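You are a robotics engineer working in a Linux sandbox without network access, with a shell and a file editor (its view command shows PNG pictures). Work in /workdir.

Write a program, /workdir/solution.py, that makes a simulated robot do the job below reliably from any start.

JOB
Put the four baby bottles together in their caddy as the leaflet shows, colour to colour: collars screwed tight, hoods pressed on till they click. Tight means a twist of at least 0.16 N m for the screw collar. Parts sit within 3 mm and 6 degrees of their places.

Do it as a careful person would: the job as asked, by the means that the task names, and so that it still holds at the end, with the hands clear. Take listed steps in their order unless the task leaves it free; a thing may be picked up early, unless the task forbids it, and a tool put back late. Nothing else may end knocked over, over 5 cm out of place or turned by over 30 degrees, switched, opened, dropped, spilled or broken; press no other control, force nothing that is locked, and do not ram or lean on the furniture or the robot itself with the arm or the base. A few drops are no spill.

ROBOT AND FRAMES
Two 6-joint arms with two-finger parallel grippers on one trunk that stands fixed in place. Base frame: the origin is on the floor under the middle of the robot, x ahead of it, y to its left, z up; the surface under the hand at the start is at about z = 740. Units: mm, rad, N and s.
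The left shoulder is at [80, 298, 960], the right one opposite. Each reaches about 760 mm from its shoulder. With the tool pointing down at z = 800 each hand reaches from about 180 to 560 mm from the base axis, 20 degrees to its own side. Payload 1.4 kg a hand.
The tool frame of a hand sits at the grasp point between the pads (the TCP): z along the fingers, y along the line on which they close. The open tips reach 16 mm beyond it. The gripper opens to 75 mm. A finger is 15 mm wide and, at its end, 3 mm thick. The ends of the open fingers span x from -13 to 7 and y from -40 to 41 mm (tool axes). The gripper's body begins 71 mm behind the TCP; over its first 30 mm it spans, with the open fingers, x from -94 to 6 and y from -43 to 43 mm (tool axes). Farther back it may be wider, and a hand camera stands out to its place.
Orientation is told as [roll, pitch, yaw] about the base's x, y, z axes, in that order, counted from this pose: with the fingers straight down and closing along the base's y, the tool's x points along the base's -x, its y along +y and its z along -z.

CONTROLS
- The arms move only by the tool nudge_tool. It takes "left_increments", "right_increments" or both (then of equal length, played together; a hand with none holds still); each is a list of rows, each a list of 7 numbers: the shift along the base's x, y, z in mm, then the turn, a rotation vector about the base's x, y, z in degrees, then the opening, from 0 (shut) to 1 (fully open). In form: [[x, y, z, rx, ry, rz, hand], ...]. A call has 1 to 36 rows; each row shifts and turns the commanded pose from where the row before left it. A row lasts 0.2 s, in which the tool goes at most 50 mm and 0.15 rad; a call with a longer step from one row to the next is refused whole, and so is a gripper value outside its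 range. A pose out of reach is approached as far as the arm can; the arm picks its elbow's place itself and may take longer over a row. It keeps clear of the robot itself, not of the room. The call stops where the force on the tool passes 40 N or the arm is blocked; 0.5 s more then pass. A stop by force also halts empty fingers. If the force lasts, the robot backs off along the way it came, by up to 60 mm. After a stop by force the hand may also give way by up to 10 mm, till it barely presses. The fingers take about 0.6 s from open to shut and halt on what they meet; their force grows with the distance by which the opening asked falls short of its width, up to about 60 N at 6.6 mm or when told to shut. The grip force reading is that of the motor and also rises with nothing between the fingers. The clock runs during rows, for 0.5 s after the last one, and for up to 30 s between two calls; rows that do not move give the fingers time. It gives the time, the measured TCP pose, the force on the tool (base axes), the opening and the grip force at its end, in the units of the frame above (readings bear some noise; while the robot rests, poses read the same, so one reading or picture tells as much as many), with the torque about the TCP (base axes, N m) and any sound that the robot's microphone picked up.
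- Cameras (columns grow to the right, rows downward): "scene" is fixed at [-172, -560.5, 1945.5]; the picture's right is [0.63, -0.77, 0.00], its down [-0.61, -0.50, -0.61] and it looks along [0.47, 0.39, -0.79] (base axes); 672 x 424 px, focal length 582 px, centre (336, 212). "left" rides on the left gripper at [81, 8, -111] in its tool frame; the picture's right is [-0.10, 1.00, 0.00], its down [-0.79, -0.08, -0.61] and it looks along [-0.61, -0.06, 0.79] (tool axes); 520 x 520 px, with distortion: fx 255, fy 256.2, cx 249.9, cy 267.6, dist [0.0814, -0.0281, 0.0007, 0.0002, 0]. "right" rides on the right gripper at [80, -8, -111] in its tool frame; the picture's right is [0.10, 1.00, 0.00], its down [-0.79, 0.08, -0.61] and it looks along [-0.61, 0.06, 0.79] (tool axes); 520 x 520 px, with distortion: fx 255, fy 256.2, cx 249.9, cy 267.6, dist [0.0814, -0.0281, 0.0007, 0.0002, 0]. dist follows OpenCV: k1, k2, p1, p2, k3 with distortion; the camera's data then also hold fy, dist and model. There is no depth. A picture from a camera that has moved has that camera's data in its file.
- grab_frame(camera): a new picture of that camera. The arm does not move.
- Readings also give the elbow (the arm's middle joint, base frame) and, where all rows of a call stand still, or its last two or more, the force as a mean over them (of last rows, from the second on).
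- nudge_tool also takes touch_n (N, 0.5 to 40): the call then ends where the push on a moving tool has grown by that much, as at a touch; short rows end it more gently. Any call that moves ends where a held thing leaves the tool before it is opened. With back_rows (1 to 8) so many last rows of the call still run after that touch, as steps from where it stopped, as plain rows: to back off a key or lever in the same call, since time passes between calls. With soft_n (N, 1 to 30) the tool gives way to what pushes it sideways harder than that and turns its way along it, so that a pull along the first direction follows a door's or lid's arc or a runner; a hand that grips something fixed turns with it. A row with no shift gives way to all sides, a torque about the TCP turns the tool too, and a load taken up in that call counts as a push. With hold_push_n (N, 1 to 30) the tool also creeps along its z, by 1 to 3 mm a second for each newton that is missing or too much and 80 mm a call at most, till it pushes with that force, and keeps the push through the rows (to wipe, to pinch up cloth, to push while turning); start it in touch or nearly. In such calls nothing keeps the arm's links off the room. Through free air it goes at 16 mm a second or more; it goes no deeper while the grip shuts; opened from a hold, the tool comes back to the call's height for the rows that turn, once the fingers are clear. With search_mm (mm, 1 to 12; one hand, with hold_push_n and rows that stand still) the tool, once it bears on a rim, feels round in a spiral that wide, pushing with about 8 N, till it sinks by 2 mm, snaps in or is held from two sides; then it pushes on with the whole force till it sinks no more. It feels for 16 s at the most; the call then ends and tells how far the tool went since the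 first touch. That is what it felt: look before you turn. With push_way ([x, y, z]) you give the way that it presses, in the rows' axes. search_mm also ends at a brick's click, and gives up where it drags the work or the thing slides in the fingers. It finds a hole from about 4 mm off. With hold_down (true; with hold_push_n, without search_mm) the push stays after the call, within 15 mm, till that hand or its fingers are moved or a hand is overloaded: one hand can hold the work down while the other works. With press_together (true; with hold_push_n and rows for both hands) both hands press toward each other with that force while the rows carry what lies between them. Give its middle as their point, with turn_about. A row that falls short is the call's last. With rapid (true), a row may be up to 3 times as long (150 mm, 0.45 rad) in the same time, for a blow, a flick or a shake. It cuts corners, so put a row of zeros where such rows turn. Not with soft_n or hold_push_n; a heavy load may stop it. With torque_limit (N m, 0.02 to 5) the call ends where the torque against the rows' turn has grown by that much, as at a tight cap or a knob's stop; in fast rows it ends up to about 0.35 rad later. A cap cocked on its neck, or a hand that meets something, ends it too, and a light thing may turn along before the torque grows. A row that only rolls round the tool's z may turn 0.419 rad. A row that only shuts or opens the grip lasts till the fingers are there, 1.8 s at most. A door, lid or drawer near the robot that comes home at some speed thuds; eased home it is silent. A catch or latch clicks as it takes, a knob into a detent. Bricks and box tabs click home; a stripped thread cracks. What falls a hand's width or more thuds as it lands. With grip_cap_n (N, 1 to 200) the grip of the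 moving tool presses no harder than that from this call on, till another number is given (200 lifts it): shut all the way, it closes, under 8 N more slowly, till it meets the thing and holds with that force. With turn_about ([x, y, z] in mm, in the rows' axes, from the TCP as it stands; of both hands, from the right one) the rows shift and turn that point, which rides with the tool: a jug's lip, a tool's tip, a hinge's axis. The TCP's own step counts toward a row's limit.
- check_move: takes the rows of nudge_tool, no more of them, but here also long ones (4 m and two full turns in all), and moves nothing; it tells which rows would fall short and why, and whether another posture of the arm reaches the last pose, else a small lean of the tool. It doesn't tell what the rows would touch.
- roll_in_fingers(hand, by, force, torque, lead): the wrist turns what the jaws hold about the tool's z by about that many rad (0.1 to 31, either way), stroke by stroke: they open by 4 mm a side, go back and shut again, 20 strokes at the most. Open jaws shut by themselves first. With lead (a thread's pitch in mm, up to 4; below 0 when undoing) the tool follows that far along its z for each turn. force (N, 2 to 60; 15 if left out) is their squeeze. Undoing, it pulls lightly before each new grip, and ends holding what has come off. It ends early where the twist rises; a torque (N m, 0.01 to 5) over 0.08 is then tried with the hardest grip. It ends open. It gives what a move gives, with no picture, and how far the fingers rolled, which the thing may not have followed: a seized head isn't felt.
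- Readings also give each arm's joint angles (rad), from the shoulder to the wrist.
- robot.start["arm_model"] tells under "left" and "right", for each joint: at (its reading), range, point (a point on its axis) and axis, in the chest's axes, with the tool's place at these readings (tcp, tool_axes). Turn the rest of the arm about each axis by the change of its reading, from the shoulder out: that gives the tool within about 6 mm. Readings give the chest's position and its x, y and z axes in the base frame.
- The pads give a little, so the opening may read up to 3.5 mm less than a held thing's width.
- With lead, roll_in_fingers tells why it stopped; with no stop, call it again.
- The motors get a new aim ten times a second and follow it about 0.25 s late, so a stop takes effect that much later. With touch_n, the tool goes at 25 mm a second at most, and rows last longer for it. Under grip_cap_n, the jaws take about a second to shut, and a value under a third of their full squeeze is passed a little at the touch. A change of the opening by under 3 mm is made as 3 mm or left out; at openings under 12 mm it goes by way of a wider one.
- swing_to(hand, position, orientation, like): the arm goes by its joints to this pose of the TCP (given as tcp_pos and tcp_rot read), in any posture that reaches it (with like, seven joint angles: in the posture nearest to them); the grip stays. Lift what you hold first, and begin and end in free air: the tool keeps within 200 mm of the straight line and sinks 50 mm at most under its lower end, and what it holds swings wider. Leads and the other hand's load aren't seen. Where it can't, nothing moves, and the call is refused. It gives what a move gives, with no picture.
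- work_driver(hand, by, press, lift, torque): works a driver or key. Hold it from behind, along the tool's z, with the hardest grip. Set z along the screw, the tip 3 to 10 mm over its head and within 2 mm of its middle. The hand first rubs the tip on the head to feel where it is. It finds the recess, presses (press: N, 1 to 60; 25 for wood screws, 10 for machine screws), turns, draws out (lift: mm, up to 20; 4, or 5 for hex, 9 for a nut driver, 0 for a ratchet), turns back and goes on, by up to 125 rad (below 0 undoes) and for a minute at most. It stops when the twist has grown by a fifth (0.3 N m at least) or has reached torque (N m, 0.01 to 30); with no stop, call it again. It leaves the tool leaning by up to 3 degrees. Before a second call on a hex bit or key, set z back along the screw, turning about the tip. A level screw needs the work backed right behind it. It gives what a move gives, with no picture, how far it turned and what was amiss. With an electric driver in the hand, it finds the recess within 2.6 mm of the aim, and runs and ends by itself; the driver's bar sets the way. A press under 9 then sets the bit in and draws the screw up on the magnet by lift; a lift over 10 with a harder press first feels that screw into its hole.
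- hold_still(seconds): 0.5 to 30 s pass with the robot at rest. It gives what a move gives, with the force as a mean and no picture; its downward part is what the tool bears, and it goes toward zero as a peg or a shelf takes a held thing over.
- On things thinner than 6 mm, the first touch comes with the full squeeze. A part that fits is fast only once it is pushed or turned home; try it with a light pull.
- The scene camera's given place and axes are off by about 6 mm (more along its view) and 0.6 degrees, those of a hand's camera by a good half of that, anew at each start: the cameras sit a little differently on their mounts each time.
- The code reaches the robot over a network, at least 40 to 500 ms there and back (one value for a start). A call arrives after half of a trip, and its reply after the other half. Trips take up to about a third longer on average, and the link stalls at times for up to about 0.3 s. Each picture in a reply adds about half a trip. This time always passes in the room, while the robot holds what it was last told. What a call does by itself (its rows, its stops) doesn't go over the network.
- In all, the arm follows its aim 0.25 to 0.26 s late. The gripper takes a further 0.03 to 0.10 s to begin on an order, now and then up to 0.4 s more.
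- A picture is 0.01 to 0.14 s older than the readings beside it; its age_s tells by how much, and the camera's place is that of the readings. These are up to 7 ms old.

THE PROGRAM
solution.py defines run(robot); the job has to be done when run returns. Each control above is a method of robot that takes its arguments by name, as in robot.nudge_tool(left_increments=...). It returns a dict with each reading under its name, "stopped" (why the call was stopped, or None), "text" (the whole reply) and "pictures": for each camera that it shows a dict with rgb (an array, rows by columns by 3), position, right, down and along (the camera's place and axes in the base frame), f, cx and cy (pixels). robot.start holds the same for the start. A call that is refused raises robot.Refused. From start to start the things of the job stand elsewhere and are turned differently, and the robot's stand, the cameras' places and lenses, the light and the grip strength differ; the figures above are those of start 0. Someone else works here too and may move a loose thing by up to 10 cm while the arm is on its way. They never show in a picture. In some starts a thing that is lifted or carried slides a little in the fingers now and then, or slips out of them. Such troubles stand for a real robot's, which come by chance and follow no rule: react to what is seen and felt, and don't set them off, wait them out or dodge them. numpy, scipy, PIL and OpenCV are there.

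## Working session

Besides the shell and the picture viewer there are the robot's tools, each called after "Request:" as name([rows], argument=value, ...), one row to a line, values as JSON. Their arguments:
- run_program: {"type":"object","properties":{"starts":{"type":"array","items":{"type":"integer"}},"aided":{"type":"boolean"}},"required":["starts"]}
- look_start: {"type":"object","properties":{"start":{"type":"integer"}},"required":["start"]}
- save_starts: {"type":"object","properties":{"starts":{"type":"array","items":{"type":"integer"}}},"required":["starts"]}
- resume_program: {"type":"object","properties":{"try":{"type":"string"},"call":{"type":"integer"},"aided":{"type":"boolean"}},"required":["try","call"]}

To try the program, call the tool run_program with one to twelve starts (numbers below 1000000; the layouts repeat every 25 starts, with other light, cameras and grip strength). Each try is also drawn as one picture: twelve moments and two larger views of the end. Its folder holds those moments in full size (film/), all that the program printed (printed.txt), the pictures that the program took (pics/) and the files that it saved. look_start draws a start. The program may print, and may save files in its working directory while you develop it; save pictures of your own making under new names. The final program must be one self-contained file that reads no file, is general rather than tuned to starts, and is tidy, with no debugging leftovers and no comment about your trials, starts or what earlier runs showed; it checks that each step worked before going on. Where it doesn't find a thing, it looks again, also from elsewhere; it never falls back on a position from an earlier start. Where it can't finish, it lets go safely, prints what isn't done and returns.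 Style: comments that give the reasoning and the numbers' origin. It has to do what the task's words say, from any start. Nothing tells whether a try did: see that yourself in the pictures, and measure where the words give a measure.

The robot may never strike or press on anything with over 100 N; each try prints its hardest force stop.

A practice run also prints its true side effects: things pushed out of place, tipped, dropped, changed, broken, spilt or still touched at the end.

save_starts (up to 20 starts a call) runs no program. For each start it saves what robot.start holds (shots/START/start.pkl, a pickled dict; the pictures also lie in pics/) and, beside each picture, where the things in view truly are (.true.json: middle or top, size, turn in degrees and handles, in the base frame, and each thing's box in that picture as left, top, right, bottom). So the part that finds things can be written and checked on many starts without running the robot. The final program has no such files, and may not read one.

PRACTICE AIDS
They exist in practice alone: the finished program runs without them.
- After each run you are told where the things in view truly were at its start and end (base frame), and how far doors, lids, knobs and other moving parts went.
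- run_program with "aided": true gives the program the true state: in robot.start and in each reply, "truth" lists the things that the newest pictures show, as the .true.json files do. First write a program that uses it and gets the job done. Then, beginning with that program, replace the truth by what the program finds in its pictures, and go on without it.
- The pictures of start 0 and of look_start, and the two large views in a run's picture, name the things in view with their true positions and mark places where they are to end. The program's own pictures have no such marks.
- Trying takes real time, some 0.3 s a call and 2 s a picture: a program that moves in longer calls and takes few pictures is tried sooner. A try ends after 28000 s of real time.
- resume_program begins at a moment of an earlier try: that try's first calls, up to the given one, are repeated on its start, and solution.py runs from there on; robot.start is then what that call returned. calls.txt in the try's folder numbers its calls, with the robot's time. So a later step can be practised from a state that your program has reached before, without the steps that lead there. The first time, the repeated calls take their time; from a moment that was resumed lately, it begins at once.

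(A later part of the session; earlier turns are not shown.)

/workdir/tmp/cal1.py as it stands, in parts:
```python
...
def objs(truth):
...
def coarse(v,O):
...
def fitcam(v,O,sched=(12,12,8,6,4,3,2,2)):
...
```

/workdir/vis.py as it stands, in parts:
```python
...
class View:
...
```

View /workdir/tmp/a.png

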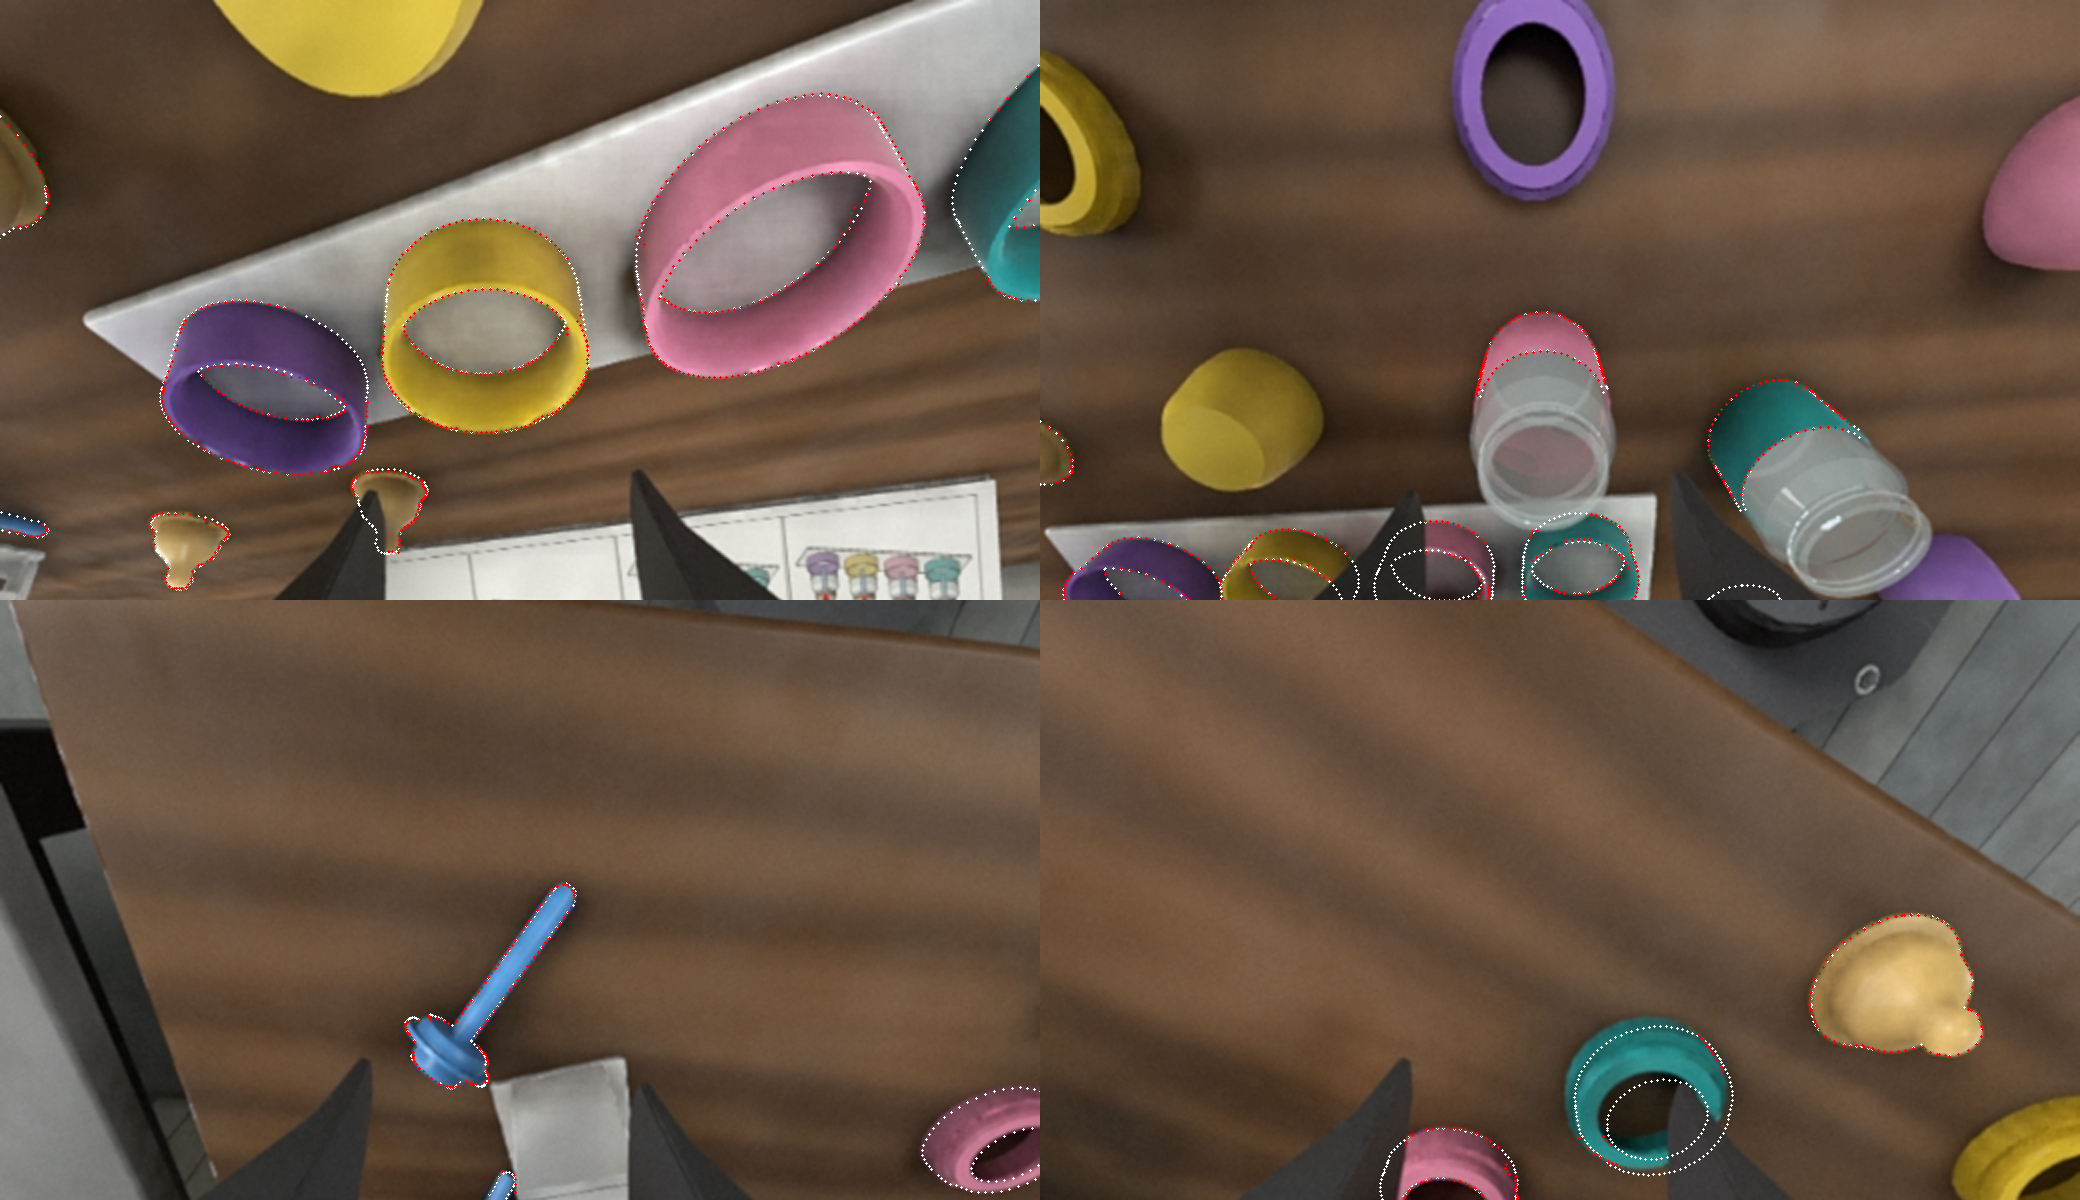

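```bash
cd /workdir; sed -i 's/^SP=80./SP=82./' tmp/cal1.py; cat > dev.py <<'E'
import sys;sys.path.insert(0,'/workdir/tmp')
from cal1 import *
NAMES={'bottle':'baby bottle','vent':'vent tube','teat':'teat','collar':'screw collar','hood':'bottle hood','caddy':'bottle caddy'}
class Dev(Bot):
    def __init__(s,robot):
        Bot.__init__(s,robot);s.D={h:(np.zeros(3),np.eye(3)) for h in SG};s.truth=robot.start.get('truth');s.goal={};s.t0=None
        for h in SG: s.open[h]=min(1.,s.r[h+'_grip_width']/75) if s.r[h+'_gripper_force']<3 else 0.
    def th(s,k,i=0): return [t for t in s.truth if t['name']==NAMES[k]][i]
    def pos(s,k,i=0): return np.array(s.th(k,i)['centre'],float)
    def cup(s,k):
        t=s.th('caddy');y=np.radians(t['yaw']);return np.r_[np.array(t['centre'][:2])+(k-1.5)*82*np.array([np.cos(y),np.sin(y)]),740]
    def tell(s,*items):
        g=s.robot.grab_frame(camera='scene');s.truth=g['truth']
        for k,i in items: t=s.th(k,i);print('    ',k,i,t['centre'],t['yaw'],t['tilt'])
    def loc(s,h):
        g=s.pic(h);s.truth=g['truth'];v=View(g['pictures'][h])
        O=[o for o,t in zip(objs(s.truth),[t for t in s.truth for _ in range(4 if 'caddy' in t['name'] else 0 if 'vent' in t['name'] and t['tilt']!=78 else 1)]) if t['centre'][2] in(756,790,760,749,764,753)]
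        p,R=pose(s.r,h);dp,dR=s.D[h]
        if h in s.goal and s.goal[h]: v.R=dR@v.R0;v.C=p+dp+dR@(v.C0-p)
        else: coarse(v,O)
        s.goal[h]=1
        M,res,n=fitcam(v,O,(8,6,4,3,2,2));dR=v.R@v.R0.T
        if n>150:s.D[h]=(v.C+dR@(p-v.C0)-p,dR)
        print('   loc',n,round(res,2),s.D[h][0].round(1),np.degrees(rv(dR)).round(1));return v
    def true(s,h):
        p,R=pose(s.r,h);return p+s.D[h][0],s.D[h][1]@R
    def to(s,h,p,R,op=None,fine=0,**k):
        p=np.array(p,float)-s.D[h][0];R=s.D[h][1].T@R
        if not ok(h,p,R,0):print('UNREACH',p,ik(h,p,R))
        s.go(h,p,R,op,**k)
        for i in range(fine):
            e=p-pose(s.r,h)[0]
            if np.linalg.norm(e)<.8:break
            s.go(h,s.cmd[h][0]+e*.8,R)
        s.snd()
    def snd(s):
        for l in s.r['text'].split('\n'):
            if not l.startswith(('left_','right_','clock','chest','left joints','right joints')):print('   >>',l[:300])
    def rel(s,h,d,w=(0,0,0),op=None,**k):
        s.go(h,s.cmd[h][0]+d,rot(np.radians(w))@s.cmd[h][1],op,**k);s.snd()
        if s.r['stopped']: s.cmd[h]=pose(s.r,h)
def azim(h,p): return np.degrees(np.arctan2(p[1]-300*SG[h],p[0]-60))
E
cat > solution.py <<'E'
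import sys;sys.path.insert(0,'/workdir')
from dev import *
def run(robot):
    b=Dev(robot);h='left';b.loc(h)
    p=b.pos('bottle',0);R=ori(azim(h,p),25)
    b.to(h,[p[0],p[1],900],R);b.loc(h)
    b.to(h,[p[0],p[1],870],R);robot.hold_still(seconds=2);b.loc(h);p=b.pos('bottle',0);print(p)
    b.to(h,[p[0],p[1],870],R,fine=2)
    b.to(h,[p[0],p[1],812],R,fine=2);b.loc(h)
    b.rel(h,[0,0,0],op=0.,grip_cap_n=25);b.tell(('bottle',0))
    b.rel(h,[0,0,60]);b.loc(h);b.tell(('bottle',0))
    c=b.cup(0);R=ori(azim(h,c),25)
    b.to(h,[c[0],c[1],860],R,fine=2);b.loc(h);b.tell(('bottle',0));print(c)
    for i in range(2):
        e=c-b.pos('bottle',0);e[2]=0;b.rel(h,e);b.tell(('bottle',0))
    b.loc(h)
    b.rel(h,[0,0,-55],touch_n=10);b.tell(('bottle',0),('caddy',0));b.pic(h)
    b.rel(h,[0,0,-10],v=3);b.tell(('bottle',0),('caddy',0))
    b.rel(h,[0,0,10],v=3);b.tell(('bottle',0),('caddy',0))
    for i in range(2):
        b.rel(h,[0,0,0],[0,0,-10],w=.05);b.tell(('bottle',0),('caddy',0))
    b.rel(h,[0,0,0],[0,0,20],w=.05);b.tell(('bottle',0),('caddy',0))
    b.rel(h,[0,0,10],v=3);b.tell(('bottle',0),('caddy',0))
    b.rel(h,[0,0,-10],v=3);b.tell(('bottle',0),('caddy',0))
    for i in range(4):
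        b.rel(h,[0,-18,0],v=3);b.tell(('bottle',0),('caddy',0))
    b.rel(h,[0,0,0],op=1.);b.rel(h,[0,0,100]);b.pic(h)
    b.save()
E
```

```text
(no output)
```

Request:
run_program(starts=[0], aided=true)

```text
start 0: the program crashed; ended at 25 s after 34 calls; force stops 0; side effects: db bottle teal is still touched; picture: runs/005_start0/film.png
truly, at the start (base frame, mm): bottle caddy middle [560.0, 132.0, 756.0], turned -91.0 degrees; baby bottle middle [493.0, 352.0, 790.0], turned -177.0 degrees; vent tube middle [548.0, -385.0, 753.0], turned 68.0 degrees; teat middle [330.0, -35.0, 760.0], turned 8.0 degrees; baby bottle middle [453.0, 242.0, 790.0], turned 150.0 degrees; vent tube middle [647.0, -384.0, 753.0], turned 136.0 degrees; teat middle [472.0, -18.0, 760.0], turned 119.0 degrees; baby bottle middle [623.0, 359.0, 790.0], turned -49.0 degrees; vent tube middle [582.0, -199.0, 753.0], turned -107.0 degrees; teat middle [661.0, -4.0, 760.0], turned 149.0 degrees; baby bottle middle [752.0, 442.0, 790.0], turned 114.0 degrees; vent tube middle [400.0, -384.0, 753.0], turned 55.0 degrees; teat middle [658.0, -142.0, 760.0], turned 13.0 degrees; screw collar middle [385.0, -123.0, 749.0], turned -92.0 degrees; bottle hood middle [432.0, 532.0, 764.0], turned -18.0 degrees; screw collar middle [466.0, -132.0, 749.0], turned -92.0 degrees
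truly, at the end (base frame, mm): bottle caddy middle [560.0, 132.0, 756.0], turned -91.0 degrees; baby bottle middle [564.0, 254.0, 798.0], turned 171.0 degrees; vent tube middle [548.0, -385.0, 753.0], turned 68.0 degrees; teat middle [330.0, -35.0, 760.0], turned 8.0 degrees; baby bottle middle [453.0, 242.0, 790.0], turned 150.0 degrees; vent tube middle [647.0, -384.0, 753.0], turned 136.0 degrees; teat middle [472.0, -18.0, 760.0], turned 119.0 degrees; baby bottle middle [623.0, 359.0, 790.0], turned -49.0 degrees; vent tube middle [582.0, -199.0, 753.0], turned -107.0 degrees; teat middle [661.0, -4.0, 760.0], turned 149.0 degrees; baby bottle middle [752.0, 442.0, 790.0], turned 114.0 degrees; vent tube middle [400.0, -384.0, 753.0], turned 55.0 degrees; teat middle [658.0, -142.0, 760.0], turned 13.0 degrees; screw collar middle [385.0, -123.0, 749.0], turned -92.0 degrees; bottle hood middle [432.0, 532.0, 764.0], turned -18.0 degrees; screw collar middle [466.0, -132.0, 749.0], turned -92.0 degrees
1] F [4.8, 0.3, -0.7] [-0.01, 0.01, 0.08] w 75.0 0.1  []
   loc 360 0.32 [-6.8 -3.3 -3.3] [-1.5  2.4  1.1]
 l t 12.0 cmd [498.4 356.2 811.7] err [ 0.5 -0.7  0.7] [-0.1 -0.3 -0.2] F [1.9, 0.4, 0.5] [-0.01, 0.1, -0.01] w 52.8 21.7  []
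     bottle 0 [492.0, 352.0, 790.0] -177.0 0
 l t 13.1 cmd [498.4 356.2 871.7] err [-3.1 -1.1 -6.7] [-0.1  0.4 -0.1] F [0.9, -0.2, -1.5] [0.02, -0.08, -0.02] w 52.8 22.3  []
   loc 227 0.34 [-7.1 -2.8 -3.8] [-1.3  2.1  1.3]
     bottle 0 [488.0, 352.0, 842.0] -176.0 1
 l t 14.8 cmd [569.2 257.8 863.8] err [-2.3 -0.1 -0.8] [-0.2  0.2  0.2] F [-10.0, 1.3, -1.6] [-0.01, -0.09, 0.07] w 52.8 21.8  []
 l t 15.6 cmd [571.1 257.8 864.4] err [-1.1  0.3 -0.6] [-0.1  0.1  0.4] F [-3.0, -0.5, -1.1] [-0.02, -0.02, 0.0] w 52.8 21.6  []
 l t 16.4 cmd [570.5 257.6 864.4] err [-0.5  0.3 -0.4] [-0.2  0.   0.2] F [-1.1, -0.5, -0.9] [-0.01, -0.05, -0.03] w 52.8 22.0  []
   loc 507 0.35 [-7.2  1.5 -2.8] [-0.4  2.7  1.4]
     bottle 0 [563.0, 260.0, 842.0] 172.0 1
[562.147 254.981 740.   ]
 l t 17.4 cmd [569.7 252.6 864.4] err [-0.4  1.4 -1. ] [-0.2  0.2 -0.1] F [0.8, 0.3, 0.4] [0.0, 0.0, 0.0] w 52.8 21.8  []
     bottle 0 [562.0, 257.0, 841.0] 172.0 1
 l t 18.3 cmd [569.8 250.6 864.4] err [-0.6  0.4 -0.8] [-0.2  0.2 -0.2] F [-0.6, -0.6, -0.3] [0.0, -0.05, -0.04] w 52.8 21.7  []
     bottle 0 [562.0, 254.0, 841.0] 171.0 1
   loc 518 0.34 [-7.1  2.4 -3. ] [-0.4  2.5  1.5]
 l t 21.5 cmd [569.8 250.6 809.4] err [ 0.5  0.3 10. ] [-0.2 -0.  -0.2] F [-0.4, 1.4, 4.6] [-0.04, 0.13, -0.06] w 52.8 22.1  []
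     bottle 0 [563.0, 254.0, 798.0] 171.0 1
     caddy 0 [560.0, 132.0, 756.0] -91.0 0
 l t 23.1 cmd [569.8 250.6 799.4] err [ 1.3  0.4 19.5] [-0.1 -0.4 -0.1] F [0.8, 0.9, 8.7] [-0.07, 0.19, -0.09] w 52.8 21.8  []
     bottle 0 [564.0, 254.0, 798.0] 171.0 1
     caddy 0 [560.0, 132.0, 756.0] -91.0 0
 l t 24.6 cmd [569.8 250.6 809.4] err [ 1.3  0.7 10.4] [-0.1 -0.4 -0.1] F [1.8, -0.1, 4.1] [-0.04, 0.11, -0.06] w 52.8 21.8  []
     bottle 0 [564.0, 254.0, 798.0] 171.0 1
     caddy 0 [560.0, 132.0, 756.0] -91.0 0
Traceback (most recent call last):
  File "solution.py", line 21, in run
    b.rel(h,[0,0,0],[0,0,-10],w=.05);b.tell(('bottle',0),('caddy',0))
    ~~~~~^^^^^^^^^^^^^^^^^^^^^^^^^^^
TypeError: Dev.rel() got multiple values for argument 'w'
```

```bash
cd /workdir; cat $(ls -d runs/* | tail -1)/printed.txt | cut -c1-200
```

```text
   loc 462 0.18 [-4.6  2.4  3.1] [0.3 1.8 1.5]
 l t 2.1 cmd [497.6 349.6 896.9] err [-1.7 -1.3  1.2] [0.1 0.  0.1] F [-1.1, -0.6, 0.6] [0.05, 0.09, 0.02] w 75.0 0.1  []
   loc 457 0.24 [-6.4 -2.6 -1.8] [-1.1  2.6  1.3]
 l t 3.1 cmd [499.4 354.6 871.8] err [ 1.1 -1.7  3.5] [-0.2 -0.1  0.1] F [1.1, 0.2, 1.6] [-0.06, 0.09, -0.01] w 75.0 0.1  []
   loc 424 0.31 [-6.5 -3.  -2.5] [-1.3  2.5  1.2]
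[493. 352. 790.]
 l t 6.6 cmd [499.5 355.  872.5] err [ 0.8 -2.   2.8] [-0.5 -0.2 -0.1] F [-0.1, 0.7, 0.2] [-0.01, 0.03, -0.03] w 75.0 0.1  []
 l t 7.4 cmd [498.9 356.6 870.3] err [ 0.6 -1.5  2.9] [-0.4 -0.2 -0. ] F [1.1, -0.4, 0.9] [-0.04, 0.03, 0.03] w 75.0 0.0  []
 l t 8.3 cmd [499.5 355.  814.5] err [ 1.4 -0.7  3. ] [-0.3 -0.2 -0.2] F [-1.9, -0.2, 2.3] [-0.01, 0.07, -0.03] w 75.0 0.2  []
 l t 9.1 cmd [498.5 355.6 812.1] err [ 1.1 -1.4  2.9] [-0.4 -0.3 -0.3] F [-0.2, 0.1, 0.1] [-0.02, 0.03, 0.0] w 75.0 0.1  []
 l t 9.9 cmd [498.4 356.2 811.7] err [ 0.6 -0.8  2.5] [-0.4 -0.2 -0.1] F [4.8, 0.3, -0.7] [-0.01, 0.01, 0.08] w 75.0 0.1  []
   loc 360 0.32 [-6.8 -3.3 -3.3] [-1.5  2.4  1.1]
 l t 12.0 cmd [498.4 356.2 811.7] err [ 0.5 -0.7  0.7] [-0.1 -0.3 -0.2] F [1.9, 0.4, 0.5] [-0.01, 0.1, -0.01] w 52.8 21.7  []
     bottle 0 [492.0, 352.0, 790.0] -177.0 0
 l t 13.1 cmd [498.4 356.2 871.7] err [-3.1 -1.1 -6.7] [-0.1  0.4 -0.1] F [0.9, -0.2, -1.5] [0.02, -0.08, -0.02] w 52.8 22.3  []
   loc 227 0.34 [-7.1 -2.8 -3.8] [-1.3  2.1  1.3]
     bottle 0 [488.0, 352.0, 842.0] -176.0 1
 l t 14.8 cmd [569.2 257.8 863.8] err [-2.3 -0.1 -0.8] [-0.2  0.2  0.2] F [-10.0, 1.3, -1.6] [-0.01, -0.09, 0.07] w 52.8 21.8  []
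 l t 15.6 cmd [571.1 257.8 864.4] err [-1.1  0.3 -0.6] [-0.1  0.1  0.4] F [-3.0, -0.5, -1.1] [-0.02, -0.02, 0.0] w 52.8 21.6  []
 l t 16.4 cmd [570.5 257.6 864.4] err [-0.5  0.3 -0.4] [-0.2  0.   0.2] F [-1.1, -0.5, -0.9] [-0.01, -0.05, -0.03] w 52.8 22.0  []
   loc 507 0.35 [-7.2  1.5 -2.8] [-0.4  2.7  1.4]
     bottle 0 [563.0, 260.0, 842.0] 172.0 1
[562.147 254.981 740.   ]
 l t 17.4 cmd [569.7 252.6 864.4] err [-0.4  1.4 -1. ] [-0.2  0.2 -0.1] F [0.8, 0.3, 0.4] [0.0, 0.0, 0.0] w 52.8 21.8  []
     bottle 0 [562.0, 257.0, 841.0] 172.0 1
 l t 18.3 cmd [569.8 250.6 864.4] err [-0.6  0.4 -0.8] [-0.2  0.2 -0.2] F [-0.6, -0.6, -0.3] [0.0, -0.05, -0.04] w 52.8 21.7  []
     bottle 0 [562.0, 254.0, 841.0] 171.0 1
   loc 518 0.34 [-7.1  2.4 -3. ] [-0.4  2.5  1.5]
 l t 21.5 cmd [569.8 250.6 809.4] err [ 0.5  0.3 10. ] [-0.2 -0.  -0.2] F [-0.4, 1.4, 4.6] [-0.04, 0.13, -0.06] w 52.8 22.1  []
     bottle 0 [563.0, 254.0, 798.0] 171.0 1
     caddy 0 [560.0, 132.0, 756.0] -91.0 0
 l t 23.1 cmd [569.8 250.6 799.4] err [ 1.3  0.4 19.5] [-0.1 -0.4 -0.1] F [0.8, 0.9, 8.7] [-0.07, 0.19, -0.09] w 52.8 21.8  []
     bottle 0 [564.0, 254.0, 798.0] 171.0 1
     caddy 0 [560.0, 132.0, 756.0] -91.0 0
 l t 24.6 cmd [569.8 250.6 809.4] err [ 1.3  0.7 10.4] [-0.1 -0.4 -0.1] F [1.8, -0.1, 4.1] [-0.04, 0.11, -0.06] w 52.8 21.8  []
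     bottle 0 [564.0, 254.0, 798.0] 171.0 1
     caddy 0 [560.0, 132.0, 756.0] -91.0 0
Traceback (most recent call last):
  File "solution.py", line 21, in run
    b.rel(h,[0,0,0],[0,0,-10],w=.05);b.tell(('bottle',0),('caddy',0))
    ~~~~~^^^^^^^^^^^^^^^^^^^^^^^^^^^
TypeError: Dev.rel() got multiple values for argument 'w'
```

```bash
cd /workdir; sed -i 's/def rel(s,h,d,w=(0,0,0),op=None,\*\*k):/def rel(s,h,d,turn=(0,0,0),op=None,**k):/; s/rot(np.radians(w))@s.cmd/rot(np.radians(turn))@s.cmd/' dev.py; cat > last.sh <<'E'
#!/bin/bash
d=$(ls -d /workdir/runs/* | tail -1); cat $d/printed.txt | cut -c1-${2:-200} | tail -n ${1:-1000}
E
chmod +x last.sh; sed -i 's/b.rel(h,\[0,0,10\],v=3);b.tell((.bottle.,0),(.caddy.,0))/b.rel(h,[0,0,20],v=3);b.tell(("bottle",0),("caddy",0))/; s/b.rel(h,\[0,0,-10\],v=3)/b.rel(h,[0,0,-20],v=3)/' solution.py
```

```text
(no output)
```

Request:
run_program(starts=[0], aided=true)

```text
start 0: the program ran to its end; ended at 45 s after 54 calls; force stops 0; side effects: none; picture: runs/006_start0/film.png
truly, at the start (base frame, mm): bottle caddy middle [560.0, 132.0, 756.0], turned -91.0 degrees; baby bottle middle [493.0, 352.0, 790.0], turned -177.0 degrees; vent tube middle [548.0, -385.0, 753.0], turned 68.0 degrees; teat middle [330.0, -35.0, 760.0], turned 8.0 degrees; baby bottle middle [453.0, 242.0, 790.0], turned 150.0 degrees; vent tube middle [647.0, -384.0, 753.0], turned 136.0 degrees; teat middle [472.0, -18.0, 760.0], turned 119.0 degrees; baby bottle middle [623.0, 359.0, 790.0], turned -49.0 degrees; vent tube middle [582.0, -199.0, 753.0], turned -107.0 degrees; teat middle [661.0, -4.0, 760.0], turned 149.0 degrees; baby bottle middle [752.0, 442.0, 790.0], turned 114.0 degrees; vent tube middle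 [400.0, -384.0, 753.0], turned 55.0 degrees; teat middle [658.0, -142.0, 760.0], turned 13.0 degrees; screw collar middle [385.0, -123.0, 749.0], turned -92.0 degrees; bottle hood middle [432.0, 532.0, 764.0], turned -18.0 degrees; screw collar middle [466.0, -132.0, 749.0], turned -92.0 degrees
truly, at the end (base frame, mm): bottle caddy middle [563.0, 92.0, 756.0], turned -92.0 degrees; baby bottle middle [567.0, 216.0, 798.0], turned 172.0 degrees; vent tube middle [548.0, -385.0, 753.0], turned 68.0 degrees; teat middle [330.0, -35.0, 760.0], turned 8.0 degrees; baby bottle middle [453.0, 242.0, 790.0], turned 150.0 degrees; vent tube middle [647.0, -384.0, 753.0], turned 136.0 degrees; teat middle [472.0, -18.0, 760.0], turned 119.0 degrees; baby bottle middle [623.0, 359.0, 790.0], turned -49.0 degrees; vent tube middle [582.0, -199.0, 753.0], turned -107.0 degrees; teat middle [661.0, -4.0, 760.0], turned 149.0 degrees; baby bottle middle [752.0, 442.0, 790.0], turned 114.0 degrees; vent tube middle [400.0, -384.0, 753.0], turned 55.0 degrees; teat middle [658.0, -142.0, 760.0], turned 13.0 degrees; screw collar middle [385.0, -123.0, 749.0], turned -92.0 degrees; bottle hood middle [432.0, 532.0, 764.0], turned -18.0 degrees; screw collar middle [466.0, -132.0, 749.0], turned -92.0 degrees
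-0.01] w 52.2 22.9  []
     bottle 0 [565.0, 254.0, 799.0] 170.0 2
     caddy 0 [560.0, 132.0, 756.0] -91.0 0
 l t 25.8 cmd [571.  251.1 809.2] err [ 2.5  0.6 12.1] [ 0.  -1.1  0.1] F [-2.6, 0.1, 2.8] [0.04, -0.02, 0.0] w 52.2 23.1  []
     bottle 0 [565.0, 254.0, 799.0] 170.0 2
     caddy 0 [560.0, 132.0, 756.0] -91.0 0
 l t 27.3 cmd [571.  251.1 809.2] err [ 2.8  1.6 11.9] [ 0.6 -1.2  1.2] F [-2.4, 0.1, 3.8] [-0.01, -0.03, 0.08] w 52.2 23.0  []
     bottle 0 [565.0, 255.0, 799.0] 161.0 3
     caddy 0 [560.0, 132.0, 756.0] -91.0 0
 l t 28.8 cmd [571.  251.1 809.2] err [ 2.1  1.  11.9] [ 0.5 -1.   0.6] F [-3.7, 0.8, 2.9] [0.07, -0.07, 0.13] w 52.2 23.0  []
     bottle 0 [565.0, 256.0, 799.0] 150.0 3
     caddy 0 [560.0, 132.0, 756.0] -91.0 0
 l t 30.9 cmd [571.  251.1 809.2] err [ 2.6  0.7 12.1] [-0.2 -0.8 -0.3] F [0.7, 1.8, 3.1] [-0.03, 0.11, -0.1] w 52.2 22.5  []
     bottle 0 [565.0, 254.0, 799.0] 169.0 3
     caddy 0 [560.0, 132.0, 756.0] -91.0 0
 l t 33.0 cmd [571.  251.1 829.2] err [ 1.1  1.1 -3.6] [-0.  -0.2 -0. ] F [0.4, 0.9, -1.9] [-0.01, -0.1, -0.03] w 52.2 23.0  []
     bottle 0 [563.0, 255.0, 802.0] 169.0 3
     caddy 0 [560.0, 132.0, 756.0] -91.0 0
 l t 35.1 cmd [571.  251.1 809.2] err [ 2.5  0.7 11.9] [-0.1 -0.9 -0. ] F [-0.3, 0.3, 3.8] [-0.01, 0.07, -0.06] w 52.2 22.9  []
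     bottle 0 [565.0, 254.0, 799.0] 169.0 3
     caddy 0 [560.0, 132.0, 756.0] -91.0 0
 l t 37.0 cmd [571.  233.1 809.2] err [ 1.9 14.7 11.8] [ 1.7 -1.1  1. ] F [-8.9, 3.6, 3.7] [-0.03, -0.03, -0.09] w 52.2 23.0  []
     bottle 0 [565.0, 253.0, 799.0] 171.0 3
     caddy 0 [560.0, 132.0, 756.0] -91.0 0
 l t 38.9 cmd [571.  215.1 809.2] err [ 2.2 28.3 12.7] [ 4.5 -0.9  2.2] F [-4.0, 4.6, 3.7] [0.11, 0.02, -0.05] w 52.2 23.2  []
     bottle 0 [565.0, 251.0, 800.0] 172.0 6
     caddy 0 [560.0, 132.0, 756.0] -91.0 0
 l t 40.7 cmd [571.  197.1 809.2] err [ 3.5 34.4 12.9] [ 5.6 -1.   2.6] F [-2.3, 5.4, 3.2] [0.22, 0.11, 0.0] w 52.2 23.1  []
     bottle 0 [566.0, 240.0, 800.0] 172.0 7
     caddy 0 [562.0, 122.0, 756.0] -91.0 0
 l t 42.6 cmd [571.  179.1 809.2] err [ 5.7 23.3 12.9] [ 4.1 -1.6  1.9] F [-1.5, 3.2, 2.5] [0.22, 0.06, 0.01] w 52.2 22.9  []
     bottle 0 [569.0, 210.0, 800.0] 172.0 5
     caddy 0 [563.0, 92.0, 756.0] -92.0 0
 l t 43.7 cmd [571.  179.1 809.2] err [ 4.2 14.8  7.3] [ 3.  -0.9  0.7] F [-2.5, 2.3, 0.6] [0.18, 0.01, -0.01] w 75.0 0.0  []
 l t 44.9 cmd [571.  179.1 909.2] err [ 1.2  2.3 -3.6] [1.1 0.1 0.4] F [-3.1, 1.0, -1.7] [0.02, -0.07, -0.01] w 75.0 0.1  []
```

```bash
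cd /workdir; python3 - <<'E'
import json,numpy as np
for i in range(25):
    t=json.load(open(f'/workdir/shots/{i}/pics/000_scene.true.json'))['things']
    s=f'{i:2d} cad {t[0]["centre"][0]:.0f},{t[0]["centre"][1]:.0f},{t[0]["yaw"]:.0f}'
    for n in('baby bottle','teat','screw collar','bottle hood','vent tube'):
        s+=' |'+n.split()[-1][:3]
        for x in t:
            if x['name']==n:
                c=x['centre'];dy=c[1]-300*np.sign(c[1]);r=np.hypot(c[0]-60,dy)
                s+=f' {r:.0f}'
                if n=='vent tube':
                    s+='(%.0f'%((x['yaw']-90-np.degrees(np.arctan2(dy,c[0]-60))+180)%360-180)+(')' if x['tilt']==78 else f' t{x["tilt"]} z{c[2]})')
    print(s)
for i in (12,19,6):
    print(i,[(x['name'][-5:],x['centre'][:2],x['yaw']) for x in json.load(open(f'/workdir/shots/{i}/pics/000_scene.true.json'))['things']])
E
python3 -c "
import cv2,numpy as np
a=cv2.imread('/workdir/shots/4/pics/000_scene.png')[40:250,290:500];b=cv2.imread('/workdir/shots/8/pics/000_scene.png')[0:210,180:390];c=cv2.imread('/workdir/shots/5/pics/000_scene.png')[0:210,130:340]
cv2.imwrite('/workdir/tmp/a.png',cv2.resize(np.hstack([a,b,c]),None,fx=2.5,fy=2.5,interpolation=cv2.INTER_CUBIC))"
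```

```text
 0 cad 560,132,-91 |bot 436 397 566 706 |tea 378 499 670 619 |col 370 439 |hoo 438 |tub 495(-12) 593(54) 532(152) 350(-21)
 1 cad 546,72,-91 |bot 458 357 629 482 |tea 700 468 678 519 |col 336 436 |hoo 343 |tub 525(128) 370(178) 448(-152) 309(-178)
 2 cad 538,81,-97 |bot 445 373 670 299 |tea 274 355 698 663 |col 372 616 |hoo 531 |tub 348(159) 341(149) 422(19) 504(151 t3 z793.0)
 3 cad 544,-9,-86 |bot 509 371 464 457 |tea 356 377 490 510 |col 250 295 |hoo 274 |tub 567(-93) 419(-42) 470(0) 577(55)
 4 cad 532,60,-90 |bot 445 350 440 562 |tea 385 302 572 435 |col 258 451 |hoo 329 |tub 442(-8) 574(43) 539(138) 599(170)
 5 cad 500,122,17 |bot 610 498 648 408 |tea 507 485 686 504 |col 495 590 |hoo 473 |tub 631(-30) 332(-18) 441(-42 t5 z793.0) 330(85)
 6 cad 392,-91,-179 |bot 459 452 652 362 |tea 338 460 557 531 |col 219 335 |hoo 506 |tub 535(136) 328(175) 268(26) 405(-119)
 7 cad 532,10,-90 |bot 484 524 602 461 |tea 592 509 659 368 |col 576 288 |hoo 427 |tub 218(-82) 622(135) 456(89) 398(42)
 8 cad 536,-75,-88 |bot 372 428 500 642 |tea 458 477 427 606 |col 261 388 |hoo 254 |tub 384(3) 517(30) 255(28) 280(97)
 9 cad 482,60,-90 |bot 367 154 285 563 |tea 368 414 567 657 |col 199 543 |hoo 301 |tub 360(152) 273(-48) 419(-37) 597(-173)
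10 cad 612,-35,-80 |bot 412 407 325 468 |tea 473 430 673 460 |col 292 422 |hoo 553 |tub 380(114 t82 z755.0) 534(-89) 604(-142) 383(70)
11 cad 574,129,-93 |bot 362 400 478 644 |tea 486 402 656 657 |col 401 573 |hoo 422 |tub 557(-86) 430(7) 444(-165) 633(-116)
12 cad 482,-90,-90 |bot 398 372 614 349 |tea 213 487 344 534 |col 213 334 |hoo 240 |tub 547(-138) 473(-123) 281(-13) 317(145)
13 cad 547,109,80 |bot 680 308 524 375 |tea 327 455 250 613 |col 263 359 |hoo 508 |tub 330(-54) 538(73 t82 z755.0) 385(37) 557(147)
14 cad 583,-7,-96 |bot 672 438 606 373 |tea 554 300 485 583 |col 492 382 |hoo 399 |tub 670(-115) 540(22) 415(178) 511(-115)
15 cad 532,10,-90 |bot 535 500 446 747 |tea 437 377 559 574 |col 245 355 |hoo 386 |tub 409(139) 471(-55 t82 z755.0) 541(130) 464(-126)
16 cad 532,-40,-90 |bot 590 314 376 491 |tea 594 432 513 706 |col 238 384 |hoo 302 |tub 512(58) 427(-52) 364(146) 580(-23)
17 cad 501,47,-96 |bot 622 328 403 457 |tea 608 372 380 611 |col 241 691 |hoo 211 |tub 459(143) 364(-134) 553(-38) 289(180)
18 cad 520,75,-89 |bot 501 346 321 423 |tea 408 590 613 507 |col 397 534 |hoo 372 |tub 312(82) 356(-81) 634(171) 231(71)
19 cad 476,-91,-89 |bot 488 466 321 572 |tea 567 578 378 589 |col 209 491 |hoo 392 |tub 298(164) 323(151) 568(-8) 584(131)
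20 cad 510,31,-78 |bot 324 660 392 522 |tea 618 629 543 455 |col 200 295 |hoo 393 |tub 323(175) 348(19) 400(-0) 284(-26)
21 cad 551,63,-99 |bot 469 357 685 363 |tea 392 269 643 365 |col 443 513 |hoo 601 |tub 373(118) 570(-33) 503(-74) 429(102 t82 z755.0)
22 cad 628,-81,-94 |bot 510 366 402 407 |tea 494 487 674 316 |col 332 362 |hoo 587 |tub 423(112 t82 z755.0) 637(-51) 278(-83) 360(96)
23 cad 495,-60,-90 |bot 403 296 660 413 |tea 510 607 506 574 |col 292 245 |hoo 346 |tub 376(-78 t82 z755.0) 420(-76) 293(-29) 554(-81)
24 cad 582,60,-90 |bot 296 414 395 580 |tea 564 478 644 433 |col 469 505 |hoo 694 |tub 248(-17 t73 z750.0) 436(-177 t0 z794.0) 691(159 t87 z758.0) 619(0)
12 [('caddy', [482.0, -90.0], -90.0), ('ottle', [360.0, -39.0], -79.0), (' tube', [544.0, -555.0], -76.0), ('teat', [272.0, -315.0], -85.0), ('ottle', [355.0, 74.0], -128.0), (' tube', [456.0, -559.0], -66.0), ('teat', [541.0, -379.0], 64.0), ('ottle', [674.0, 293.0], 121.0), (' tube', [341.0, -315.0], 74.0), ('teat', [398.0, -237.0], 39.0), ('ottle', [402.0, 231.0], 36.0), (' tube', [267.0, -540.0], -174.0), ('teat', [593.0, -269.0], 96.0), ('ollar', [253.0, -389.0], -17.0), (' hood', [292.0, 360.0], -180.0), ('ollar', [261.0, -33.0], 122.0)]
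19 [('caddy', [476.0, -91.0], -89.0), ('ottle', [519.0, 135.0], 79.0), (' tube', [269.0, -513.0], -152.0), ('teat', [561.0, -35.0], -109.0), ('ottle', [521.0, 231.0], 26.0), (' tube', [371.0, -387.0], -135.0), ('teat', [638.0, -320.0], -25.0), ('ottle', [305.0, 93.0], 110.0), (' tube', [593.0, -495.0], 62.0), ('teat', [385.0, -107.0], 58.0), ('ottle', [631.0, 337.0], 176.0), (' tube', [569.0, -587.0], -168.0), ('teat', [640.0, -403.0], 135.0), ('ollar', [249.0, -389.0], 39.0), (' hood', [426.0, 159.0], -6.0), ('ollar', [473.0, -565.0], -112.0)]
6 [('caddy', [392.0, -91.0], -179.0), ('ottle', [495.0, 445.0], 118.0), (' tube', [580.0, -424.0], -147.0), ('teat', [377.0, -182.0], 54.0), ('ottle', [450.0, 71.0], 27.0), (' tube', [307.0, -516.0], -136.0), ('teat', [520.0, -304.0], -18.0), ('ottle', [712.0, 316.0], 110.0), (' tube', [315.0, -382.0], 98.0), ('teat', [551.0, 36.0], 78.0), ('ottle', [411.0, 212.0], -144.0), (' tube', [405.0, -512.0], -61.0), ('teat', [537.0, -533.0], -23.0), ('ollar', [279.0, -307.0], 81.0), (' hood', [566.0, 278.0], -168.0), ('ollar', [395.0, -283.0], -29.0)]
```

View /workdir/tmp/a.png

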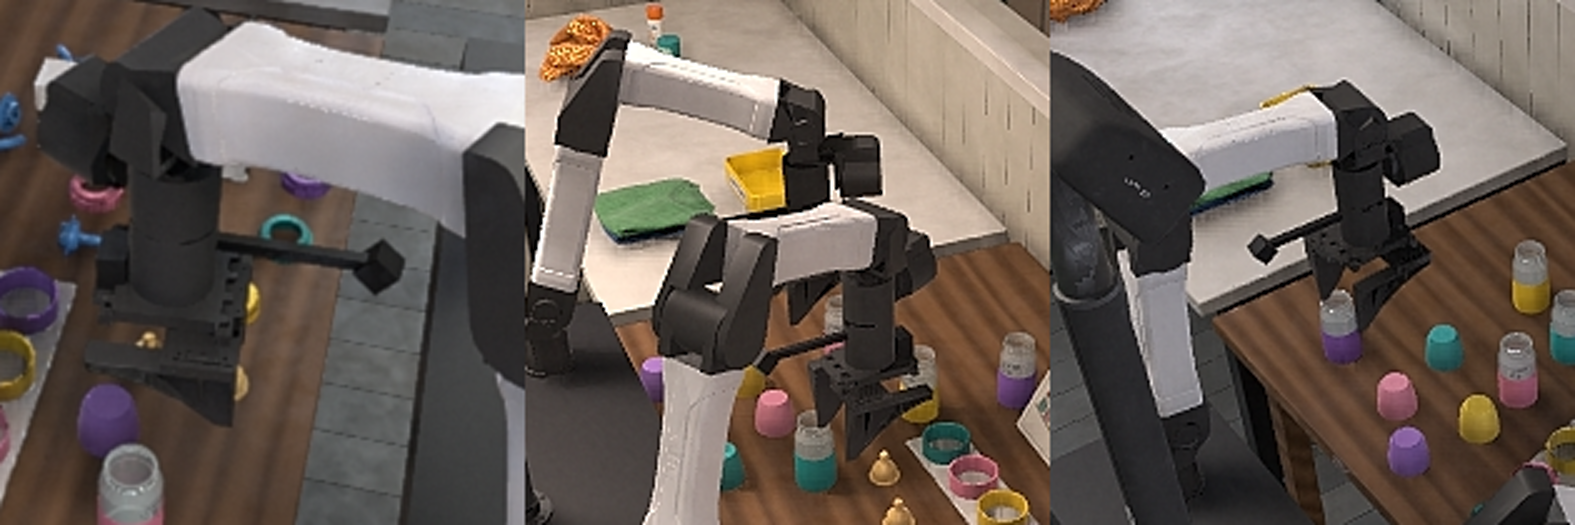

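```bash
cd /workdir; cat > solution.py <<'E'
import sys;sys.path.insert(0,'/workdir')
from dev import *
def run(robot):
    b=Dev(robot);rng=np.random.default_rng(1)
    b.go('right',[300,-450,1000],ori(-30,10))
    for h in SG:
        s=SG[h];n=0
        b.go(h,[380,300*s,1000],ori(0,10))
        while n<36:
            az=rng.uniform(-45,15)*s;r=rng.uniform(220,560);p=np.array([60+r*np.cos(np.radians(az)),300*s+r*np.sin(np.radians(az)),rng.uniform(890,980)])
            R=rz(np.radians(az))@ry(-np.radians(rng.uniform(-10,50)))@rx(np.radians(rng.normal(0,18)))@rz(np.radians(rng.uniform(-95,95)))@R0
            C=p+R@[81,0,-111]
            if not ok(h,p,R,.1) or C[2]<890 or C[0]<200: continue
            p0,Ra=b.cmd[h];a=rv(R@Ra.T)
            if not all(ok(h,p0+(p-p0)*t,rot(a*t)@Ra,.03) for t in np.linspace(0.1,1,8)):continue
            b.go(h,p,R,v=45,w=.145);b.pic(h,'big');n+=1
            if n%3==0:
                for k in range(2):
                    b.go(h,p+rng.normal(0,8,3)*[1,1,1]+[0,0,8],R);b.pic(h,'small')
        b.go(h,[330,400*s,1000],ori(20*s,10))
    b.save()
    if abs(b.pos('caddy')[0]-560)>2: return
    h='left';b.goal={};b.go(h,[450,250,930],ori(-10,10));b.loc(h)
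    c=b.cup(1);R=ori(0,25)
    b.to(h,[c[0],c[1],880],R);b.loc(h);b.to(h,[c[0],c[1],810],R,fine=1);b.loc(h);b.tell(('caddy',0));c=b.cup(1)
    b.to(h,[c[0],c[1],810],R,fine=1);b.to(h,[c[0],c[1],766],R,fine=1);b.loc(h)
    b.rel(h,[0,0,0],op=0.);b.tell(('caddy',0))
    for i in range(3): b.rel(h,[0,0,15],v=5);b.tell(('caddy',0))
    b.pic(h)
    b.rel(h,[0,-60,0],v=8);b.tell(('caddy',0))
    b.rel(h,[0,0,-45],v=5);b.tell(('caddy',0))
    b.rel(h,[0,-40,0],v=8);b.tell(('caddy',0))
    b.rel(h,[0,0,0],op=1.);b.rel(h,[0,0,150]);b.pic(h)
E
```

```text
(no output)
```

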